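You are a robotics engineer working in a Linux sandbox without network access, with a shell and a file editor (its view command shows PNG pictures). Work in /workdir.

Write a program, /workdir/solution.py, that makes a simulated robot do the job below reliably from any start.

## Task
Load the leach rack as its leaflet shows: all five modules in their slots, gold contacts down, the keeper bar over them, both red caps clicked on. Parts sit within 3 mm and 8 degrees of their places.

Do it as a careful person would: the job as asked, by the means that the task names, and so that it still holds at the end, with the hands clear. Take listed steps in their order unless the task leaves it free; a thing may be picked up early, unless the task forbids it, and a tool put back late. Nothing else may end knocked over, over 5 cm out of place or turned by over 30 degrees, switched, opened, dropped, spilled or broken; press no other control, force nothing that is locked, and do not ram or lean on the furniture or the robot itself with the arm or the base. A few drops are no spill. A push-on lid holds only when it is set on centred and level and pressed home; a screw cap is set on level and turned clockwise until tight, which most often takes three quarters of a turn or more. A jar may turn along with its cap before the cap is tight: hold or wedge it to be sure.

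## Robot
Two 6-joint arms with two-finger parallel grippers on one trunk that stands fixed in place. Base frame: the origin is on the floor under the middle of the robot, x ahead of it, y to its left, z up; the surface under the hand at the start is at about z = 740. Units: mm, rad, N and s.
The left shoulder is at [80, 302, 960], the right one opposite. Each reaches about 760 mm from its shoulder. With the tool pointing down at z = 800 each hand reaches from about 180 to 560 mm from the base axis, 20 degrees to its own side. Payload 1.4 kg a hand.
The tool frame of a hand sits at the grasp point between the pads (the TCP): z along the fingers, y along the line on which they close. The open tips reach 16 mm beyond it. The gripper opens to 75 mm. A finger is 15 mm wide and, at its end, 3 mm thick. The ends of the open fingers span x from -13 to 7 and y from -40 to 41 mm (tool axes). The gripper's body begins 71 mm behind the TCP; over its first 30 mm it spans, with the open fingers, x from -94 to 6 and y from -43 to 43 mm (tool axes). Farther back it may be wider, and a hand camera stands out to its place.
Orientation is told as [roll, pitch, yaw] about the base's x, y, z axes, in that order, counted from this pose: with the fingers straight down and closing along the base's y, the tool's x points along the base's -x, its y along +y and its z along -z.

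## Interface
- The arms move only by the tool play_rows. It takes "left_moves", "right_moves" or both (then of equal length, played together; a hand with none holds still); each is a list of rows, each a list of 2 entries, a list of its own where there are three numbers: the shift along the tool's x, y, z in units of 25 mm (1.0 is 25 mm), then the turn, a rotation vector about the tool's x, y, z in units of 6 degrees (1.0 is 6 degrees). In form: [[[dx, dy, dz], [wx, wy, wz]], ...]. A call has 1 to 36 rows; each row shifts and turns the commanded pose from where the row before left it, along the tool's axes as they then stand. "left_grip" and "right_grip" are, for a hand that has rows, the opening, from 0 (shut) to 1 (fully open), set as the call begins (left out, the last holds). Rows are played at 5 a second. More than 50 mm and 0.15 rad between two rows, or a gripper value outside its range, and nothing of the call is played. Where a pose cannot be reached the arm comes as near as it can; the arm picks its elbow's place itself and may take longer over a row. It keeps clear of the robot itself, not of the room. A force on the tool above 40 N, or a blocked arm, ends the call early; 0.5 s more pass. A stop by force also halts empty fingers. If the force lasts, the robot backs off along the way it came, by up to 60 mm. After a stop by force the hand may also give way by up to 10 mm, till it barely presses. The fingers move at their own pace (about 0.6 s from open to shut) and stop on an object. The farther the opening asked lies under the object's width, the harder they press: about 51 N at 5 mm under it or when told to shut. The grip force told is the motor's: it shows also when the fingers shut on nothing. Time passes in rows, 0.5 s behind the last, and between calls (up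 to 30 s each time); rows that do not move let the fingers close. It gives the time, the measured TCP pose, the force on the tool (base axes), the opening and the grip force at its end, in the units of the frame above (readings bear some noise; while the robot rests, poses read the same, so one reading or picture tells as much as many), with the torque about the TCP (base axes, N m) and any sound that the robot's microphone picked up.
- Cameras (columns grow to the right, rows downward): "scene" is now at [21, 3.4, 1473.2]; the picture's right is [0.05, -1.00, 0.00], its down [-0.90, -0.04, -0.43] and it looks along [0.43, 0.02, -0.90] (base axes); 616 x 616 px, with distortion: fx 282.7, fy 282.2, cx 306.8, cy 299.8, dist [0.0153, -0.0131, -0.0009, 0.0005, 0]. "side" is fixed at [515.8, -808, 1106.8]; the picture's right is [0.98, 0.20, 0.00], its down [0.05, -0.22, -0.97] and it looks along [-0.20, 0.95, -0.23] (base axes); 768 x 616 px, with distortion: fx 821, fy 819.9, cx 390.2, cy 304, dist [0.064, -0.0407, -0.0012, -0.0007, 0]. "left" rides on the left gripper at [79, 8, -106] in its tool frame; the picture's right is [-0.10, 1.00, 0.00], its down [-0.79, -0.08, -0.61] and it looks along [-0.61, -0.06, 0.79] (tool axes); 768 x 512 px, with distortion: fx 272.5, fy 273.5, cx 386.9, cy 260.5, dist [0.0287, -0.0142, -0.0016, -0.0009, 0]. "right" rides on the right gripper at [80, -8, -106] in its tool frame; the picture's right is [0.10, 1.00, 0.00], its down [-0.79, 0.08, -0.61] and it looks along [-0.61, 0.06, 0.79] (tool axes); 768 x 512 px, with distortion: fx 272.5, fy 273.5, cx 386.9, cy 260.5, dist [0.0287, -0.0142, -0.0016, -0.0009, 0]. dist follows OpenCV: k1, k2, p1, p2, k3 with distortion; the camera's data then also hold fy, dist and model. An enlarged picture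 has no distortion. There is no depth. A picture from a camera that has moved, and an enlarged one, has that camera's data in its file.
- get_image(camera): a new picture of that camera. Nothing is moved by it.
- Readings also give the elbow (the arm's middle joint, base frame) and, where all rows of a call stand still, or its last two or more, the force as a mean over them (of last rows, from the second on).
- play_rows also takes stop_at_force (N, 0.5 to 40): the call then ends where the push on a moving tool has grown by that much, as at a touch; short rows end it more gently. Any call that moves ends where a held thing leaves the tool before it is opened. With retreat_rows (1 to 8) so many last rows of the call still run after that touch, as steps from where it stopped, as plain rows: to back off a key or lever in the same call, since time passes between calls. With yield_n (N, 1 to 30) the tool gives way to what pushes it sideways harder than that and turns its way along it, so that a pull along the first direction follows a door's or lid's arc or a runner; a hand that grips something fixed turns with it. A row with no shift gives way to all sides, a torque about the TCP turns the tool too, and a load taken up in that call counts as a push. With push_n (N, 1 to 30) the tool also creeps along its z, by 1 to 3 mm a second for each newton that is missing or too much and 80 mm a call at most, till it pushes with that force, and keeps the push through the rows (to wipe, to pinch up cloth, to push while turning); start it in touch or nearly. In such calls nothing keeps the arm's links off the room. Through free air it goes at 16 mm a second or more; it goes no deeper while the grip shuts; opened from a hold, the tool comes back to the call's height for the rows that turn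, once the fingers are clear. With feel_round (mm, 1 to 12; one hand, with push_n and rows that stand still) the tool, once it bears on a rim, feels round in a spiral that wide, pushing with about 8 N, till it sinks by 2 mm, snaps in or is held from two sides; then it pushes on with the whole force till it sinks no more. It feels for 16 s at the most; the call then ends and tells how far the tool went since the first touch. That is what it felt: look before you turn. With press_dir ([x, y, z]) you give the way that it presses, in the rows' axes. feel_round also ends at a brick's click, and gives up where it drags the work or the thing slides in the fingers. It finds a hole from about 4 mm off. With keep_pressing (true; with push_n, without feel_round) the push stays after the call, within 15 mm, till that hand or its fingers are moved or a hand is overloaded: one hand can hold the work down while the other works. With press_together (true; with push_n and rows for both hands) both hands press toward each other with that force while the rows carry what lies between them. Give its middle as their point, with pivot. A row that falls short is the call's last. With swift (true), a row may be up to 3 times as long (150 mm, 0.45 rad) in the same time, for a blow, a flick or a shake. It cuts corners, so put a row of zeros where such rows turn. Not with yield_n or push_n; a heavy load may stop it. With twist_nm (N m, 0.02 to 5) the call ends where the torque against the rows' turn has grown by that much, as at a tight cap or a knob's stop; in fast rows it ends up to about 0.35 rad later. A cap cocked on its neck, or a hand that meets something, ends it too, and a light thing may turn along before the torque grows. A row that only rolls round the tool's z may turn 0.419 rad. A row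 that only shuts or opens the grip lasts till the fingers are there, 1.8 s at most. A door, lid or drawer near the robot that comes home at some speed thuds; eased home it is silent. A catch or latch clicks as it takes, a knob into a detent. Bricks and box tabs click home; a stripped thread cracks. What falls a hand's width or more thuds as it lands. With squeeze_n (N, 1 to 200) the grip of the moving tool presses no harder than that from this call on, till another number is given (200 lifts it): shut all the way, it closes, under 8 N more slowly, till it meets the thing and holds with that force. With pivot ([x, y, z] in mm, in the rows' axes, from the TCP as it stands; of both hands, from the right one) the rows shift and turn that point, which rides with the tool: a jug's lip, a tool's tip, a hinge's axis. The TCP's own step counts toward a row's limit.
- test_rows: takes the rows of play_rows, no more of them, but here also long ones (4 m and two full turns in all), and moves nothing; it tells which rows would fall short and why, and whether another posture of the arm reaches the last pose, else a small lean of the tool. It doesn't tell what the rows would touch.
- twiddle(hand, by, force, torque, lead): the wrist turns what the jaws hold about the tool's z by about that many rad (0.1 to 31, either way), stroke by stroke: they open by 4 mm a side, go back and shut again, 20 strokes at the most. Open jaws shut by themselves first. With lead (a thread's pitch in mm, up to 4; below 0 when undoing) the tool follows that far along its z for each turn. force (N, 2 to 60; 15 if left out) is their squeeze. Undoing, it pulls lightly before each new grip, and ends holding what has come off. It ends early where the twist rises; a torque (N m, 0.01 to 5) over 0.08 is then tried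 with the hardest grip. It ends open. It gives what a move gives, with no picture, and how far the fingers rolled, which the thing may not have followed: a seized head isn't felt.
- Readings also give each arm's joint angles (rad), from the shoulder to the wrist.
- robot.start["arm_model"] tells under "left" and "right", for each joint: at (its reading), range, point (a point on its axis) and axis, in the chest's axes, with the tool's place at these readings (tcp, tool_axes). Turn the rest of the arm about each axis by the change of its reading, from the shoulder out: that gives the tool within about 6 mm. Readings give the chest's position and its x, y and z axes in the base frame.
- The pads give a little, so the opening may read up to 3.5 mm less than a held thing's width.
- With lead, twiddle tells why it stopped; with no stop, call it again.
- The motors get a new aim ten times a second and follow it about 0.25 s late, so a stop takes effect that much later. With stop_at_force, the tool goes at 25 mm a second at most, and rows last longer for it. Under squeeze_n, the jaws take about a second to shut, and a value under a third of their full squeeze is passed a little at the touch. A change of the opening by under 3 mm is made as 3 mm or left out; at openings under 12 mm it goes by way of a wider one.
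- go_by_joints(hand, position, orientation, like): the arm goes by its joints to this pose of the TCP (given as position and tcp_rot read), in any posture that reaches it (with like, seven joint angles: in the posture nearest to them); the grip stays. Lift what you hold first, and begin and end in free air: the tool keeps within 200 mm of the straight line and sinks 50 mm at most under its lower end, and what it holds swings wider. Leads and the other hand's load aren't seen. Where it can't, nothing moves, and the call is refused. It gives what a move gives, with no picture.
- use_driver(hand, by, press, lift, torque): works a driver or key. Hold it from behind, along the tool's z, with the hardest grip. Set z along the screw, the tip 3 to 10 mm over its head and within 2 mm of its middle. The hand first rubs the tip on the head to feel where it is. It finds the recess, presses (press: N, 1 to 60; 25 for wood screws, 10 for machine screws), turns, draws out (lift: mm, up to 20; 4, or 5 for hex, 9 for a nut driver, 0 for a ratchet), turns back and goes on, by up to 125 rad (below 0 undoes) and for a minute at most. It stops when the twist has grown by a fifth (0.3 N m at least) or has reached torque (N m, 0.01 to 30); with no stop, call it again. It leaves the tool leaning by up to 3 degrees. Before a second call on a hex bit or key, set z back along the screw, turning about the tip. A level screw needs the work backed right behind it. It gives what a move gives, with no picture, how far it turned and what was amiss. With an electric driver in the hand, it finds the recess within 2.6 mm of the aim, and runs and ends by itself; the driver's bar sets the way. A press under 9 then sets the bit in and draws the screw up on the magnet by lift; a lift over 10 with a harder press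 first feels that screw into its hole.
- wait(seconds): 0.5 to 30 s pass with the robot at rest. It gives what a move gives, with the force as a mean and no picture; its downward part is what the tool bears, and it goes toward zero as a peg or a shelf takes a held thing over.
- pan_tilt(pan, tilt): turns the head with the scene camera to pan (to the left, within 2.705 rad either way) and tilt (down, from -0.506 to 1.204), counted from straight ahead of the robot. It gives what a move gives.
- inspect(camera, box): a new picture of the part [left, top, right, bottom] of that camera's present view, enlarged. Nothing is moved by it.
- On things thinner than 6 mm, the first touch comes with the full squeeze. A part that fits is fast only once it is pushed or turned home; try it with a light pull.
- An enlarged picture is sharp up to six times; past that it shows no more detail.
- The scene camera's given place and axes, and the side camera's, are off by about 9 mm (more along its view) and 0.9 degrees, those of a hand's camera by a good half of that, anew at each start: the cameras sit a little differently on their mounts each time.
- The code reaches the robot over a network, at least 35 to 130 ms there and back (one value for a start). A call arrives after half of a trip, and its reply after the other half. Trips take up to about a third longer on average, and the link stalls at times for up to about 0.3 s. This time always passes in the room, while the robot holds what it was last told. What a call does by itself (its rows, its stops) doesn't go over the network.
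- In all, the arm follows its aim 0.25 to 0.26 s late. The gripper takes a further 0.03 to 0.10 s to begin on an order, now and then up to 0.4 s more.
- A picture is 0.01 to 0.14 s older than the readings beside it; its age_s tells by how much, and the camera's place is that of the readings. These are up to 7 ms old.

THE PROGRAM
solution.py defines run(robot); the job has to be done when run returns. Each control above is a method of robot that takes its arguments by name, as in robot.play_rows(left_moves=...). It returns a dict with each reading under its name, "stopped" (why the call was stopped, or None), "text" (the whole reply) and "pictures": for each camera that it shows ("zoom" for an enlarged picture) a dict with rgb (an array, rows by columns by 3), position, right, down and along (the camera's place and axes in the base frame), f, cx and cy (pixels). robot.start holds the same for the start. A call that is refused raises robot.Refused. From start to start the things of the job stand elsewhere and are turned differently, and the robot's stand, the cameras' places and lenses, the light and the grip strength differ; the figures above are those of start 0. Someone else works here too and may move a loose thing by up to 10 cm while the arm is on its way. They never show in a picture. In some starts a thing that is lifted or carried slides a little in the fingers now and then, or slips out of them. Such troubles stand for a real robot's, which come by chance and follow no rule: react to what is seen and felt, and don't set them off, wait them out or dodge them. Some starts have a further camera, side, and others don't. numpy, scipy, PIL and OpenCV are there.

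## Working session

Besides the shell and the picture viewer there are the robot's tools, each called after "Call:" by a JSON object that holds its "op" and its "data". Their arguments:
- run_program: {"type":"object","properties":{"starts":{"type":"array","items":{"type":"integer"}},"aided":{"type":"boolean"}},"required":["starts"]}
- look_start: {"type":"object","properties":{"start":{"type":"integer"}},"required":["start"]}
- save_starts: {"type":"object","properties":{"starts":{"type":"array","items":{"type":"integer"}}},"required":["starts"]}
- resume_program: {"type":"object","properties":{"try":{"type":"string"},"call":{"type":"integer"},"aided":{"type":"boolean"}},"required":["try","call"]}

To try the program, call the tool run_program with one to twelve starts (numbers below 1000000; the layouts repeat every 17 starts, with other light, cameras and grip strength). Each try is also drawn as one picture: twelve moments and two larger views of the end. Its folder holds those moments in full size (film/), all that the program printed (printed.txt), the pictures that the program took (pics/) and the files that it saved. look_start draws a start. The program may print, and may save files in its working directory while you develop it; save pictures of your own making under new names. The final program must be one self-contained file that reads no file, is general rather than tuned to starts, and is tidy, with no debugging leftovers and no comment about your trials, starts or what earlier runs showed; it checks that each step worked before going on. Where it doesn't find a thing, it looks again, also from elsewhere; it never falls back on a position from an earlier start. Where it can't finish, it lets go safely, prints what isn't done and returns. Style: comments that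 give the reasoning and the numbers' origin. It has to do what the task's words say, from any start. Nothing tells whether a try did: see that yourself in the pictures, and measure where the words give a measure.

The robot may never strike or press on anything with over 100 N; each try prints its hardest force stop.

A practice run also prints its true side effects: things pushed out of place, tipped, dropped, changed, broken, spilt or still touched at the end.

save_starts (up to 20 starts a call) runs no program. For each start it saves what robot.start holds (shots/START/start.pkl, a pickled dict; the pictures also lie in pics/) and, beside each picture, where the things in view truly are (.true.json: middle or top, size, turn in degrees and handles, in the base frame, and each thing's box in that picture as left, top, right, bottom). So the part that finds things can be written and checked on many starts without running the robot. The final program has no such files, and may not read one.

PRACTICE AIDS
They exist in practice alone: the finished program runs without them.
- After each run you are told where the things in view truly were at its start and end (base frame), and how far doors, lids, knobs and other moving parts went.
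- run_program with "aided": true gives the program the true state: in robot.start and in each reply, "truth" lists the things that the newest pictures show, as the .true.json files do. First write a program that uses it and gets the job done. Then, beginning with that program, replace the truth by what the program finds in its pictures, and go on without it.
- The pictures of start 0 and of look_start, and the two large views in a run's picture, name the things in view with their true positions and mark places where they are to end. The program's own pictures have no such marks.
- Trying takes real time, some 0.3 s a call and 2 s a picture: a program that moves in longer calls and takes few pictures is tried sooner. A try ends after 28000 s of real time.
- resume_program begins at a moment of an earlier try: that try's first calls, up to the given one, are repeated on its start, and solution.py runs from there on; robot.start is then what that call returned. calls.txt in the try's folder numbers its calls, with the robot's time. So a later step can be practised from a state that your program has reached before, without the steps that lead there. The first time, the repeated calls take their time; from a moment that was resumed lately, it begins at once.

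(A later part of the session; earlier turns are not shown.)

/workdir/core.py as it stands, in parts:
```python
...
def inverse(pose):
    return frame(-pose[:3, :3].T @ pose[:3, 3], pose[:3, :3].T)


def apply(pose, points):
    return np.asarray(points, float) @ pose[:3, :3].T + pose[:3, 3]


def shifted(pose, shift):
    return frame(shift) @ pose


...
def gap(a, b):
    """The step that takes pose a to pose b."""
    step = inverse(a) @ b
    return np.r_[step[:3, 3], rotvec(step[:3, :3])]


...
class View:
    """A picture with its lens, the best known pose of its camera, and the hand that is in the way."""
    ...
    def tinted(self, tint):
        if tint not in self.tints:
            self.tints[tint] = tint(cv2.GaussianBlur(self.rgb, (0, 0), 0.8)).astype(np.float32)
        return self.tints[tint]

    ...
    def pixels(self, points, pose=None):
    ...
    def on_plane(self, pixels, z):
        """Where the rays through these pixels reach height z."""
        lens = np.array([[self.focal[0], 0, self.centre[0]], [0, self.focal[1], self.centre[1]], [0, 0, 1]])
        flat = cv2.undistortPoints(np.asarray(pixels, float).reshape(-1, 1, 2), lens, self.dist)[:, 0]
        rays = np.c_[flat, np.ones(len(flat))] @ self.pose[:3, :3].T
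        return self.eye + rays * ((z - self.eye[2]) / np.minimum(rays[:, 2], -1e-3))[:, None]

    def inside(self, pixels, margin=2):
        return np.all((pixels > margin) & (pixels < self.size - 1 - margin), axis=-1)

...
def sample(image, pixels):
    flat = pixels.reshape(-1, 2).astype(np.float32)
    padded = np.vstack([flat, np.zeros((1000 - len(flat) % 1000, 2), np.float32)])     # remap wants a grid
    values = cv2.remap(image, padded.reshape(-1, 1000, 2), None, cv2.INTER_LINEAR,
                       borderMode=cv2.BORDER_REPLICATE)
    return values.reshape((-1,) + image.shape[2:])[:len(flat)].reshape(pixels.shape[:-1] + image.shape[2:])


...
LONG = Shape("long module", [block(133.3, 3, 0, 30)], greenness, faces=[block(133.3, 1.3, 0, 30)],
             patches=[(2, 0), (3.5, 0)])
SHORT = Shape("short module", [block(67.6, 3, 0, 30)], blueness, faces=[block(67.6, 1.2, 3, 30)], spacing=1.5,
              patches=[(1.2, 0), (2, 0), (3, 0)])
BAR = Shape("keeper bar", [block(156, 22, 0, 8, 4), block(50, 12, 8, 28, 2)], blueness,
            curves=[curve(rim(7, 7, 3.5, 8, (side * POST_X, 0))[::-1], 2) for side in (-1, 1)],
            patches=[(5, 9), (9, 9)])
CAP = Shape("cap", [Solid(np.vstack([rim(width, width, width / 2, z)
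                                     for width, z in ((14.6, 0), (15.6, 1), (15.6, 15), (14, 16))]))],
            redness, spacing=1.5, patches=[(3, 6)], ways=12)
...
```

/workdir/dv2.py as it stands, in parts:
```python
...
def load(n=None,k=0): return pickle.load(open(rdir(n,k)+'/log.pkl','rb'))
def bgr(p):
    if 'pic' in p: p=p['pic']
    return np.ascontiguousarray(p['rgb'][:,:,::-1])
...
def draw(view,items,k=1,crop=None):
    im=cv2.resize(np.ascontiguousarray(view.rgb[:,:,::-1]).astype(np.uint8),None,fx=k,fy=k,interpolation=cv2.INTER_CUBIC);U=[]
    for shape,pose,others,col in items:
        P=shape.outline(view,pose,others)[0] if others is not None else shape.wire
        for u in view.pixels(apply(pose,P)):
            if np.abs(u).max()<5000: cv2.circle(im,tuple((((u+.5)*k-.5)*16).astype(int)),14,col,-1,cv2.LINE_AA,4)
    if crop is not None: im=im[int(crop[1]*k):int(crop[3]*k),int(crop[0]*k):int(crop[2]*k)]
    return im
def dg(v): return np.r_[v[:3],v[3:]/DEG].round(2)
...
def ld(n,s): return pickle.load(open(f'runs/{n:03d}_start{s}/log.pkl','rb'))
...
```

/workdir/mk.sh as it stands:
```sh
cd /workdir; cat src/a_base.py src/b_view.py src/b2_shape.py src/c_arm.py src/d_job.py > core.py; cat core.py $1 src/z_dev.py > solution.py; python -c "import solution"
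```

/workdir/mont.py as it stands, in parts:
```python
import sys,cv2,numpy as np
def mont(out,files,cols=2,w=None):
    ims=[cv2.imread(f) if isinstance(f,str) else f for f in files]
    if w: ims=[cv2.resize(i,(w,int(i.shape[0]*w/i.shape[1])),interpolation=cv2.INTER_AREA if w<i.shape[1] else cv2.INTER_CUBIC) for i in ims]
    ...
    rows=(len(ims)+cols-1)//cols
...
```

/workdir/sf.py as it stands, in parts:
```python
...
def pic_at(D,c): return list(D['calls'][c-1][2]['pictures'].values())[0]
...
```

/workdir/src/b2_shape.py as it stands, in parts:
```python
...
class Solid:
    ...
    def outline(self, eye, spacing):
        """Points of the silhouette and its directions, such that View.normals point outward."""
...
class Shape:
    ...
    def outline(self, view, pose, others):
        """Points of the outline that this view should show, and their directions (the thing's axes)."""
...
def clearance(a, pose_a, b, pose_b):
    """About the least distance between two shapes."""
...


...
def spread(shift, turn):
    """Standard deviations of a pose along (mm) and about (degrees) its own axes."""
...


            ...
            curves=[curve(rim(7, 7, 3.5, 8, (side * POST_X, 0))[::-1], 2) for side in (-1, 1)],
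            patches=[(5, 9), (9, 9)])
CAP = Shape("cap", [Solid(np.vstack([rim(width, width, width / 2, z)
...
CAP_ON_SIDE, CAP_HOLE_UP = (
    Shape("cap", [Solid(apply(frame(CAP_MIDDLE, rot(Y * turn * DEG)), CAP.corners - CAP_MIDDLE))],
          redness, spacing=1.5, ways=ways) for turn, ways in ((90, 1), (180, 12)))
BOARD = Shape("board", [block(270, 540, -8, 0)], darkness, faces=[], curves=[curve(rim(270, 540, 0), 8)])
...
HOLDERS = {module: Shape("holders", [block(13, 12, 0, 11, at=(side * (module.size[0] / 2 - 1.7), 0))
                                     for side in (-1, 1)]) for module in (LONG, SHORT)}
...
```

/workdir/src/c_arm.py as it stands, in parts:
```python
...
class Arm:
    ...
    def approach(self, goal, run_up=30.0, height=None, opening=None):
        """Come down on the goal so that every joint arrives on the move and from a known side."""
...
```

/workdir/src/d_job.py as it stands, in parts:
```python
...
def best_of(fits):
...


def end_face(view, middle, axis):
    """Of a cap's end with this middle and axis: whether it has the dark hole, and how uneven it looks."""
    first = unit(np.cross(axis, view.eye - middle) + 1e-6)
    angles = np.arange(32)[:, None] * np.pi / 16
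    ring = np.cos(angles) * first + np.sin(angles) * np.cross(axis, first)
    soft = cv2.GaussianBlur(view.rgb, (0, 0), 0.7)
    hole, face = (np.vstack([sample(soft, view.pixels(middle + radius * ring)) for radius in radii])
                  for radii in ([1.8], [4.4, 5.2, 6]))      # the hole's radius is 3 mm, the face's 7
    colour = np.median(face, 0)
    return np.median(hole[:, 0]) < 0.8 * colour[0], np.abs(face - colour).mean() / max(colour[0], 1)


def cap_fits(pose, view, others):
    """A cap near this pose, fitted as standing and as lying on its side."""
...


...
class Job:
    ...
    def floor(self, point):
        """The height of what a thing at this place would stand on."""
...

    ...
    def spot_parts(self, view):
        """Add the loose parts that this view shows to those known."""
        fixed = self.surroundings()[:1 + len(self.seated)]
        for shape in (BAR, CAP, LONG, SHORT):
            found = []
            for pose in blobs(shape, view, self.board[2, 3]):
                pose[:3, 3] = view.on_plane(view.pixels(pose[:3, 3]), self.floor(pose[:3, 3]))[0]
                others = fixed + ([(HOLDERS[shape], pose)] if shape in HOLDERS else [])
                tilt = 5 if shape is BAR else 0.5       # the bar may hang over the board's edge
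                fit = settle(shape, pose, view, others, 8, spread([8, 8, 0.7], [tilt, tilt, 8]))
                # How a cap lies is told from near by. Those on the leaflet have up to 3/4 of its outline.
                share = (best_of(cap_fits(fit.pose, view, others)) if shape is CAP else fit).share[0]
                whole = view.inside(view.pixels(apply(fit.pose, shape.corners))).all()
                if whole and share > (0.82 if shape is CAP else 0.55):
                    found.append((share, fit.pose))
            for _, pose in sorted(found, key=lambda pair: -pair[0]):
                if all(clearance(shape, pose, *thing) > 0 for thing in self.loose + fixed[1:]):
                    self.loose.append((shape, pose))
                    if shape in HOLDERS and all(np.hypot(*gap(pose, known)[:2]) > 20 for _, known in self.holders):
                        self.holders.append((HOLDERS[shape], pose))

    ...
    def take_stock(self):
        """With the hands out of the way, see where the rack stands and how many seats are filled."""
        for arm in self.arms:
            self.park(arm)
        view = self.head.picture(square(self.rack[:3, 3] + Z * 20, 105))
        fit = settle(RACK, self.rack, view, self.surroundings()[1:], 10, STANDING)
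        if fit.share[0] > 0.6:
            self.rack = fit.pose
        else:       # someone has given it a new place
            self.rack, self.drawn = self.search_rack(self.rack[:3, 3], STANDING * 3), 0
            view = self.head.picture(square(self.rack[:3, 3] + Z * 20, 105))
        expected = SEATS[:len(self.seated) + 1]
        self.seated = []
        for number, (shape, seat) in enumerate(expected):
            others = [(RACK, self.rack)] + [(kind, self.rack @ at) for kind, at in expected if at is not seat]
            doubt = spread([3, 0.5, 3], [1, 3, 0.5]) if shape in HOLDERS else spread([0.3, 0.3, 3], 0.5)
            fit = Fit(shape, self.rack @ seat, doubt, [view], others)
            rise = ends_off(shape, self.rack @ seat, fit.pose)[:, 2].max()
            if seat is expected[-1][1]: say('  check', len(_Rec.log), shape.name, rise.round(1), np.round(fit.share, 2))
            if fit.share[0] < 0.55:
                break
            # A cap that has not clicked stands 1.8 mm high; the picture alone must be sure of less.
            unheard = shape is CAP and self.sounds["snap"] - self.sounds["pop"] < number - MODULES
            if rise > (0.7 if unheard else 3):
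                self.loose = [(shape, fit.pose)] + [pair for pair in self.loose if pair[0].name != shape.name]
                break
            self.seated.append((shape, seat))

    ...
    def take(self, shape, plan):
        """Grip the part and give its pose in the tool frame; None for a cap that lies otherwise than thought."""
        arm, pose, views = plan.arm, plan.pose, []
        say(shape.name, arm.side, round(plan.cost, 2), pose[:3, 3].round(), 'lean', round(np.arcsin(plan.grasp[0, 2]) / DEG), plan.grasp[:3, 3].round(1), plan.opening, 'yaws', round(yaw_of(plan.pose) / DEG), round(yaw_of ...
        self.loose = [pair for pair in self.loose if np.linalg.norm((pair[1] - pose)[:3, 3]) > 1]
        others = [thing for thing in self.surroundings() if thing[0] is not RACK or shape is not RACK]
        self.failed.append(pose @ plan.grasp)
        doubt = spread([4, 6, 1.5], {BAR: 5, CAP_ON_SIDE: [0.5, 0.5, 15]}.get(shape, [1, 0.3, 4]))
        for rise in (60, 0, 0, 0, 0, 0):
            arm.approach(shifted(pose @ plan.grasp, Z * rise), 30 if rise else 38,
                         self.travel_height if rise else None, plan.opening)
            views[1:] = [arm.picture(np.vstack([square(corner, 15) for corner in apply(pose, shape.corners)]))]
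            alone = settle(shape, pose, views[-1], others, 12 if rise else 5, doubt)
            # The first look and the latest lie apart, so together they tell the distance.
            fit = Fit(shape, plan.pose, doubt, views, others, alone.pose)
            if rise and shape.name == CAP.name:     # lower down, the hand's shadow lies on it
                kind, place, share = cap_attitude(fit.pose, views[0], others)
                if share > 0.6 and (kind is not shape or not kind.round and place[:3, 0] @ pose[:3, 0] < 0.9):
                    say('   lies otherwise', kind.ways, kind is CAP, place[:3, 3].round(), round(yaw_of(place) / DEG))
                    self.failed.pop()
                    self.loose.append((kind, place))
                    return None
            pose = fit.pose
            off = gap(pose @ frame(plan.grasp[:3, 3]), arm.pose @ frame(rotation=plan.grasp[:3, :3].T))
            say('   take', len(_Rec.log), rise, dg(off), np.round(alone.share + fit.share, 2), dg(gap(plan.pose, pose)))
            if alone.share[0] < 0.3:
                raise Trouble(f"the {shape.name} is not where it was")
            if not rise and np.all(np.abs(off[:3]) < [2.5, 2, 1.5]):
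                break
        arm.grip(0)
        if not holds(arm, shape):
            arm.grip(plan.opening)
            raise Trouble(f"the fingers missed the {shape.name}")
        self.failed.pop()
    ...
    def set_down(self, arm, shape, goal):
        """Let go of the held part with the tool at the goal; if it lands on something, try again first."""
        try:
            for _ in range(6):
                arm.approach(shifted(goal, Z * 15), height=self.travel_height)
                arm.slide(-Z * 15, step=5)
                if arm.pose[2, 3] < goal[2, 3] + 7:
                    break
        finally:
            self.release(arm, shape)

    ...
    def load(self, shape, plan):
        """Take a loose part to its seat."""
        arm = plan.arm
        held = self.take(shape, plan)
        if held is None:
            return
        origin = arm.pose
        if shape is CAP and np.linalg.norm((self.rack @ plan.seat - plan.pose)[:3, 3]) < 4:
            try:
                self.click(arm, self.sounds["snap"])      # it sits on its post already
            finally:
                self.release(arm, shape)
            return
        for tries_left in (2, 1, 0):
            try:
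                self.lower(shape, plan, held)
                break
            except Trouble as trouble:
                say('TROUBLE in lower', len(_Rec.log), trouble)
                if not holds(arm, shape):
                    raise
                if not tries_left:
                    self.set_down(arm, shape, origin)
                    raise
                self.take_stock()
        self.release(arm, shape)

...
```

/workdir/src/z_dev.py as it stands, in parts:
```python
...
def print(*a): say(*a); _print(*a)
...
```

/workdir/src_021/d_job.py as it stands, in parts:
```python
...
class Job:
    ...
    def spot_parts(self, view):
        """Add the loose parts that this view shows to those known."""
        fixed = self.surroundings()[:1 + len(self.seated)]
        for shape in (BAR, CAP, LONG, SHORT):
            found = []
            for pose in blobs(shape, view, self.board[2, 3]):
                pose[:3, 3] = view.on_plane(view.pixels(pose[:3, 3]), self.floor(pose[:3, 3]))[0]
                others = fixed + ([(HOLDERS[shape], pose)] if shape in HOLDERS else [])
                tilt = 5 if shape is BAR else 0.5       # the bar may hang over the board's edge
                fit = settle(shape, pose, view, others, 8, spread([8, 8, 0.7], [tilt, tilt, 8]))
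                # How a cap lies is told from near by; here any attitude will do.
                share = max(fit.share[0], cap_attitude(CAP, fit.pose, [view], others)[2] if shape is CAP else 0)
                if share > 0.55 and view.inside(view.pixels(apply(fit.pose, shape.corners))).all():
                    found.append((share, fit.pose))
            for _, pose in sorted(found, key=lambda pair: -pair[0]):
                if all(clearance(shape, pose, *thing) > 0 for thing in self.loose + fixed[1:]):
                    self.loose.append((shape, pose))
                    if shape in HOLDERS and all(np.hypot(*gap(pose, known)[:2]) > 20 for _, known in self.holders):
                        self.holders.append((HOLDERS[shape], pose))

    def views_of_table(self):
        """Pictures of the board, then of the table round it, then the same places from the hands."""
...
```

View /workdir/v/a.png

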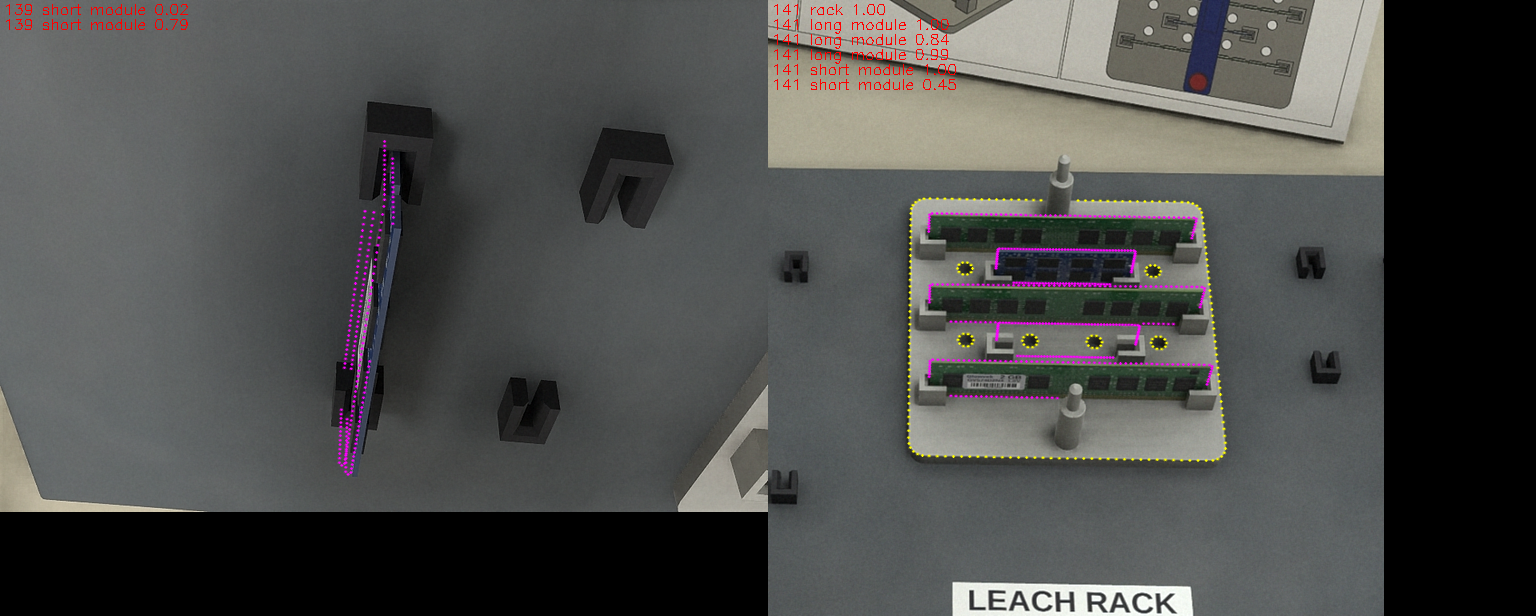

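```bash
cd /workdir; grep -H "  check.*keeper" runs/0{18,21,23}_*/said.txt | grep "\[0\.[1-7]" | cut -c1-100; cat > t24.py <<'E'
from dv2 import *
from sf import pic_at
S={'long module':LONG,'short module':SHORT,'keeper bar':BAR,'cap':CAP}
R={}
for d in sorted(glob.glob('runs/02[13]*')):
    try: D=pickle.load(open(d+'/log.pkl','rb'))
    except Exception: continue
    for n in D['notes']:
        if n['tag']=='fit' and n['shape'] in S and len(n['views'])==1 and n['start'] is None and (np.allclose(n['prior_doubt'][:3],[3,.5,3]) or np.allclose(n['prior_doubt'][:3],[.3,.3,3])):
            R.setdefault(n['shape'],[]).append(round(n['share'][0],2))
    if d.endswith('35'): print([(n['call'],round(n['share'][0],2)) for n in D['notes'] if n['tag']=='fit' and n['shape']=='keeper bar' and n['call']<50])
for k,v in R.items(): print(k,len(v),sorted(set(v))[:22])
E
python t24.py
```

```text
runs/023_start48/said.txt:  check 168 keeper bar 2.3 [0.58]
[(41, np.float64(0.42)), (46, np.float64(0.67))]
long module 354 [np.float64(0.0), np.float64(0.7), np.float64(0.72), np.float64(0.73), np.float64(0.75), np.float64(0.77), np.float64(0.78), np.float64(0.8), np.float64(0.84), np.float64(0.85), np.float64(0.87), np.float64(0.88), np.float64(0.89), np.float64(0.9), np.float64(0.91), np.float64(0.92), np.float64(0.93), np.float64(0.94), np.float64(0.95), np.float64(0.96), np.float64(0.97), np.float64(0.98)]
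short module 181 [np.float64(0.45), np.float64(0.91), np.float64(0.92), np.float64(0.93), np.float64(0.94), np.float64(0.95), np.float64(0.96), np.float64(0.97), np.float64(0.98), np.float64(0.99), np.float64(1.0)]
keeper bar 76 [np.float64(0.01), np.float64(0.57), np.float64(0.58), np.float64(0.66), np.float64(0.72), np.float64(0.74), np.float64(0.75), np.float64(0.76), np.float64(0.78), np.float64(0.79), np.float64(0.8), np.float64(0.81), np.float64(0.83), np.float64(0.84), np.float64(0.85), np.float64(0.86), np.float64(0.87), np.float64(0.88), np.float64(0.89), np.float64(0.9), np.float64(0.91), np.float64(0.92)]
cap 106 [np.float64(0.0), np.float64(0.92), np.float64(0.94), np.float64(0.95), np.float64(0.96), np.float64(0.97), np.float64(0.98), np.float64(1.0)]
```

```bash
cd /workdir; cat > v3.py <<'E'
from dv2 import *
from sf import pic_at
ims=[]
for a in sys.argv[2:]:
    r,s,c=map(int,a.split(':'));D=ld(r,s)
    n=[n for n in D['notes'] if n['tag']=='fit' and n['call']==c and sys.argv[1] in n['shape']][-1]
    sh={'long module':LONG,'short module':SHORT,'keeper bar':BAR,'cap':CAP}[n['shape']]
    k,P=n['views'][0];V=View(pic_at(D,k),P);u=V.pixels(apply(n['pose'],sh.corners));lo=np.maximum(u.min(0)-25,0);hi=np.minimum(u.max(0)+25,V.size)
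    im=draw(V,[],2)
    for p in V.pixels(apply(n['pose'],n['points'][0])): cv2.circle(im,tuple(((p*2+.5)*16).astype(int)),14,(0,255,255),-1,cv2.LINE_AA,4)
    t=cv2.resize(np.clip(V.tinted(sh.tint)*15+60,0,255).astype(np.uint8),None,fx=2,fy=2);cut=lambda i:i[int(lo[1]*2):int(hi[1]*2),int(lo[0]*2):int(hi[0]*2)]
    ims+=[cut(im),cut(np.dstack([t]*3))];print(a,n['share'],dg(gap(n['prior'],n['pose'])))
H=max(i.shape[0] for i in ims);cv2.imwrite('v/a.png',np.hstack([np.pad(i,((0,H-i.shape[0]),(0,0),(0,0))) for i in ims]))
E
python v3.py bar 23:48:168 23:35:199 23:35:41
```

```text
23:48:168 [np.float64(0.5843373493975904)] [ 0.01 -0.1   2.23  0.03  0.07  0.  ]
23:35:199 [np.float64(0.9161676646706587)] [-0.   -0.18  1.9   0.03  0.04  0.06]
23:35:41 [np.float64(0.41530054644808745)] [-3.09 -3.51 -0.03  0.18 -0.84 -0.73]
```

View /workdir/v/a.png

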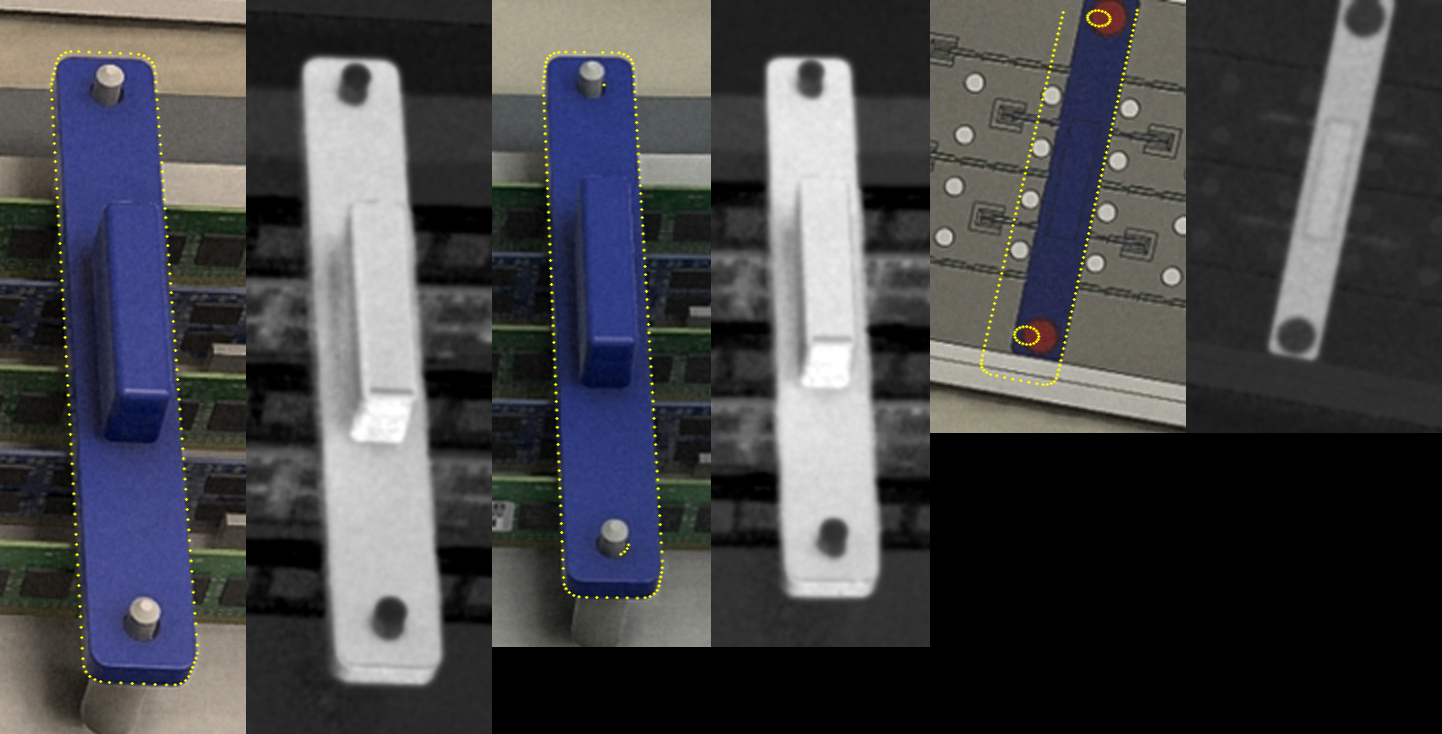

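```bash
cd /workdir; cat > t24.py <<'E'
from dv2 import *
from sf import pic_at
S={'long module':LONG,'short module':SHORT,'keeper bar':BAR,'cap':CAP}
R={};SV={}
for d in sorted(glob.glob('runs/02[13]*')):
    try: D=pickle.load(open(d+'/log.pkl','rb'))
    except Exception: continue
    Vs={}
    for n in D['notes']:
        if n['tag']!='fit' or n['shape'] not in S or len(n['views'])!=1: continue
        if np.allclose(n['prior_doubt'][:3],[8,8,.7]) and n['shape']!='cap': SV.setdefault(n['shape'],[]).append(float(round(n['share'][0],1)))
        if n['start'] is None and (np.allclose(n['prior_doubt'][:3],[3,.5,3]) or np.allclose(n['prior_doubt'][:3],[.3,.3,3])):
            k,P=n['views'][0];sh=S[n['shape']]
            if k not in Vs: Vs={k:View(pic_at(D,k),P)}
            V=Vs[k];mid=sh.corners.mean(0);pts=n['points'][0]
            inner=apply(n['pose'],mid+(pts-mid)*0.85)
            t=sample(V.tinted(sh.tint),V.pixels(inner))
            R.setdefault(n['shape'],[]).append((float(round(np.percentile(t,75)/sh.patches[0][0],1)),float(round(n['share'][0],1))))
for k,v in R.items(): print(k,len(v),sorted(set(v))[:12])
import collections
for k,v in SV.items(): print(k,sorted(collections.Counter(v).items()))
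D=ld(23,35);mont('v/a.png',[bgr(pic_at(D,c)) for c in (34,37)],2,None)
E
python t24.py
```

```text
long module 354 [(-0.10000000149011612, 0.0), (-0.0, 0.0), (0.10000000149011612, 0.0), (0.20000000298023224, 0.0), (0.30000001192092896, 0.0), (0.4000000059604645, 0.0), (0.6000000238418579, 0.0), (1.5, 1.0), (1.600000023841858, 0.9), (1.600000023841858, 1.0), (1.7000000476837158, 0.9), (1.7000000476837158, 1.0)]
short module 181 [(-0.5, 0.5), (1.7000000476837158, 0.9), (1.7999999523162842, 1.0), (1.899999976158142, 0.9), (1.899999976158142, 1.0), (2.0999999046325684, 1.0), (2.299999952316284, 1.0), (2.4000000953674316, 0.9), (2.4000000953674316, 1.0), (2.5, 0.9), (2.5, 1.0), (2.5999999046325684, 0.9)]
keeper bar 76 [(-0.0, 0.0), (1.7999999523162842, 0.6), (2.0, 0.8), (2.0999999046325684, 0.7), (2.0999999046325684, 0.8), (2.0999999046325684, 0.9), (2.0999999046325684, 1.0), (2.200000047683716, 0.7), (2.200000047683716, 0.8), (2.200000047683716, 0.9), (2.200000047683716, 1.0), (2.299999952316284, 0.9)]
cap 106 [(-0.20000000298023224, 0.0), (-0.10000000149011612, 0.0), (0.10000000149011612, 0.0), (1.899999976158142, 1.0), (2.0, 1.0), (2.0999999046325684, 0.9), (2.0999999046325684, 1.0), (2.200000047683716, 1.0)]
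keeper bar [(0.0, 41), (0.1, 6), (0.2, 7), (0.3, 5), (0.4, 3), (0.5, 1), (0.6, 4), (0.7, 10), (0.8, 6), (0.9, 7), (1.0, 3)]
short module [(0.0, 11), (0.1, 16), (0.2, 8), (0.3, 20), (0.4, 11), (0.5, 4), (0.6, 5), (0.7, 12), (0.8, 41), (0.9, 13), (1.0, 4)]
long module [(0.0, 18), (0.1, 16), (0.2, 13), (0.3, 6), (0.5, 1), (0.6, 4), (0.7, 12), (0.8, 15), (0.9, 35), (1.0, 14)]
```

View /workdir/v/a.png

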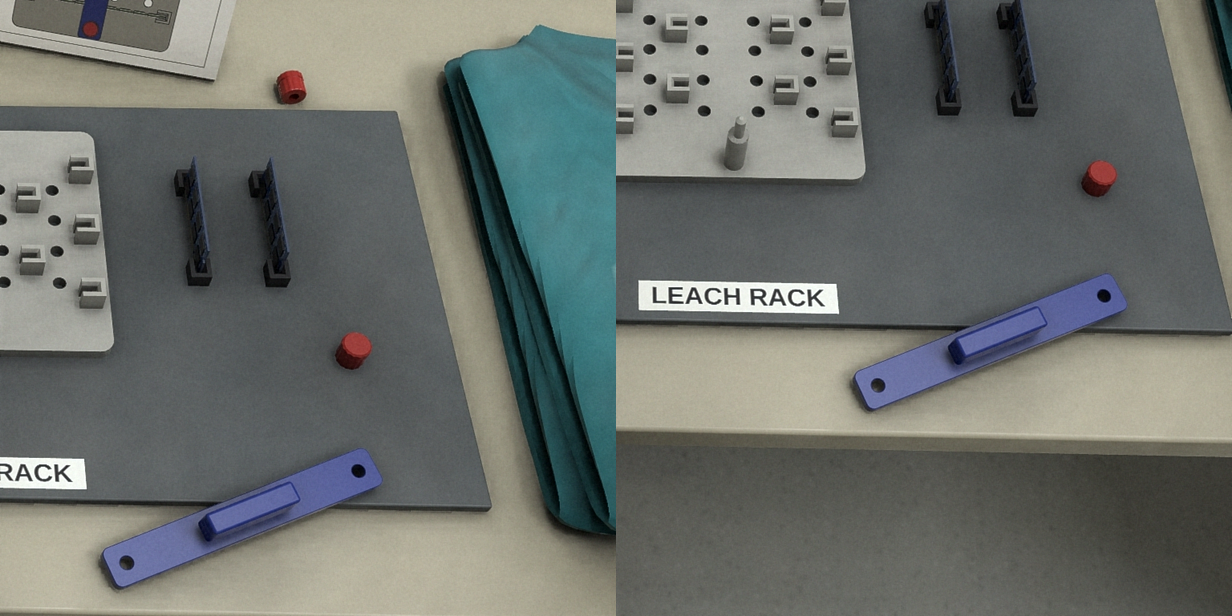

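```bash
cd /workdir; grep -A6 "^keeper" runs/023_start35/said.txt | cut -c1-140; cat > ed.py <<'E'
def sub(f,a,b):
    f='src/'+f;s=open(f).read(); assert s.count(a)==1,(f,a,s.count(a)); open(f,'w').write(s.replace(a,b))
E
python - <<'E'
from ed import sub
sub('b2_shape.py','patches=[(5, 9), (9, 9)])','patches=[(3, 9), (5, 9), (9, 9)])')
f='d_job.py'
sub(f,'''                pose[:3, 3] = view.on_plane(view.pixels(pose[:3, 3]), self.floor(pose[:3, 3]))[0]
''','''                floor = self.floor(pose[:3, 3])
                if shape in HOLDERS and floor >= self.rack[2, 3]:
                    continue        # a module that stands on the rack is a seated one
                pose[:3, 3] = view.on_plane(view.pixels(pose[:3, 3]), floor)[0]
''')
sub(f,'''                # How a cap lies is told from near by. Those on the leaflet have up to 3/4 of its outline.
                share = (best_of(cap_fits(fit.pose, view, others)) if shape is CAP else fit).share[0]
                whole = view.inside(view.pixels(apply(fit.pose, shape.corners))).all()
                if whole and share > (0.82 if shape is CAP else 0.55):
                    found.append((share, fit.pose))
            for _, pose in sorted(found, key=lambda pair: -pair[0]):
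                if all(clearance(shape, pose, *thing) > 0 for thing in self.loose + fixed[1:]):
''','''                # How a cap lies is told from near by; here any attitude will do.
                share = (best_of(cap_fits(fit.pose, view, others)) if shape is CAP else fit).share[0]
                whole = view.inside(view.pixels(apply(fit.pose, shape.corners))).all()
                # The leaflet stands behind the board, and its drawings match up to 3/4 of an outline.
                behind = apply(inverse(self.board), pose[:3, 3])[0] > BOARD.size[0] / 2
                if whole and share > (0.82 if behind or shape is CAP else 0.55):
                    found.append((share, fit.pose))
            for _, pose in sorted(found, key=lambda pair: -pair[0]):
                if all(clearance(shape, pose, kind, place) > 0 and np.linalg.norm((place - pose)[:3, 3]) > 14
                       for kind, place in self.loose + fixed[1:]):
''')
sub(f,'''            doubt = spread([3, 0.5, 3], [1, 3, 0.5]) if shape in HOLDERS else spread([0.3, 0.3, 3], 0.5)
''','''            doubt = {CAP: spread([0.3, 0.3, 3], 0.5), BAR: spread([0.7, 0.7, 3], 0.5)}.get(
                shape, spread([3, 0.5, 3], [1, 3, 0.5]))
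''')
sub(f,'''            if fit.share[0] < 0.55:
                break
''','''            if fit.share[0] < 0.4 or not has_its_colour(shape, fit.pose, view, others):
                break
''')
sub(f,'''            if rise > (0.7 if unheard else 3):
''','''            if rise > (0.7 if unheard else 5 if shape is BAR else 3):
''')
sub(f,'''def end_face(''','''def has_its_colour(shape, pose, view, others):
    """Whether the thing's tint shows just inside its outline; chips and labels may hide most of it."""
    points = 0.85 * shape.outline(view, pose, others)[0] + 0.15 * shape.corners.mean(0)
    return np.percentile(sample(view.tinted(shape.tint), view.pixels(apply(pose, points))), 75) > shape.patches[0][0]


def end_face(''')
sub(f,'''        doubt = spread([4, 6, 1.5], {BAR: 5, CAP_ON_SIDE: [0.5, 0.5, 15]}.get(shape, [1, 0.3, 4]))
''','''        doubt = {BAR: spread([4, 6, 4], 5), CAP_ON_SIDE: spread([4, 6, 1.5], [0.5, 0.5, 15])}.get(
            shape, spread([4, 6, 1.5], [1, 0.3, 4]))
''')
sub(f,'if alone.share[0] < 0.3:','if max(alone.share[0], fit.share[-1]) < 0.3:')
sub(f,'for _ in range(6):\n                arm.approach(shifted(goal','for _ in range(3):\n                arm.approach(shifted(goal')
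sub(f,'''                    self.set_down(arm, shape, origin)
''','''                    self.failed.append(origin)
                    self.set_down(arm, shape, origin)
''')
E
sh mk.sh
cat > ck.py <<'E'
# summary of a run: python ck.py 26
import glob,sys,re,numpy as np
for d in sorted(sum((glob.glob('runs/%03d_*'%int(a)) for a in sys.argv[1:]),[])):
    L=open(d+'/said.txt').read().splitlines();o=[];cur=None
    for l in L:
        m=re.match(r'(long|short|keeper|cap|rack)[a-z ]* (left|right) (\S+) .*lean (-?\d+)',l)
        if m: cur=[m[1][0].upper()+m[2][0]+m[4],0,0,0,''];o.append(cur)
        elif l.startswith('survey'): o.append(['sv'+l.split()[1],None])
        elif l.startswith('TROUBLE'): o.append(['!!'+l[7:50],None])
        elif cur:
            cur[1]+=l.startswith('   take');cur[2]+=l.startswith('  hover');cur[3]+=l.startswith('  down')
            if 'slid' in l: cur[4]+='s'
            if l.startswith('  press'): cur[4]+='p'
            if 'otherwise' in l: cur[4]+='o'
    print(d[5:],' '.join(c[0] if c[1] is None else '%s:%d/%d/%d%s'%(*c[:4],c[4][:6]) for c in o))
E
python ck.py 23 | grep -v start37
```

```text
keeper bar right 1.61 [ 342. -221.  740.] lean 22 [-5.3  0.  29. ] 38 yaws -68 0 2
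   take 178 60 [5.9 4.1 58.0 -2.8 3.2 0.9] [0.82 0.85] [2.2 0.6 1.0 2.6 -3.1 -1.1]
   take 180 0 [2.8 0.8 -4.7 -4.3 -0.9 0.3] [0.99 0.95 0.99] [-0.3 1.0 4.7 6.9 -2.2 -1.1]
   take 182 0 [2.4 -0.7 -2.4 -1.3 -0.1 -0.0] [0.99 0.95 1.  ] [-1.0 1.1 5.7 7.9 -1.8 -1.2]
   take 184 0 [0.3 -1.6 0.5 -0.9 0.3 0.0] [0.99 0.98 0.96] [-0.8 1.2 5.3 8.6 -1.9 -1.2]
   measure 188 [1. 1.] [-0.3 0.4 0.5 0.1 -0.1 0.0] [1.   0.31] [-0.7 -0.1 0.1 0.0 0.4 0.2]
  hover [-3.  -0.7  0.1 -3.   0.3 -1.7]
023_start35 sv11 Lr32:3/5/1 Lr32:2/3/1s Ll32:2/2/1 Sr22:2/2/1 Sr22:1/0/0 !! 139 the short module is not where it was sv11 Sr12:3/2/1 Kr22:4/2/1s Cr32:2/0/0 !! 203 the cap is not where it was sv2 Cr32:3/6/1p Cr32:0/0/0o Cr32:3/0/0 sv2 Cr12:0/0/0o Cr-22:0/0/0o Cr-22:3/0/0 sv2 Cr12:4/3/1p
023_start36 sv2 Lr32:2/3/1 Ll22:3/4/1 Ll22:2/2/1 Sr22:2/2/1 Sr12:2/2/1 Kr12:2/2/1 Cr22:2/5/1p Cr12:3/4/2p
023_start38 sv2 Ll32:3/4/1s Ll22:3/2/1 Ll12:4/4/1s Sr22:2/3/1 Sr22:2/3/1 Kr22:3/6/4 Cl32:4/3/1p Cr12:3/2/1pp
023_start39 sv2 Lr32:3/7/1 Lr32:2/2/1s Ll32:2/3/1 Sr22:2/6/1 Sr22:2/3/1 Kr22:3/9/1s Cr32:2/7/3p Cr12:2/5/1sp
023_start48 sv2 Lr22:2/4/1 Lr22:3/2/1 Lr32:3/3/1 Sr12:2/2/1 Sr12:3/2/1 Kr12:2/3/1 Cr22:3/2/1p Cr12:3/2/1pp
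```

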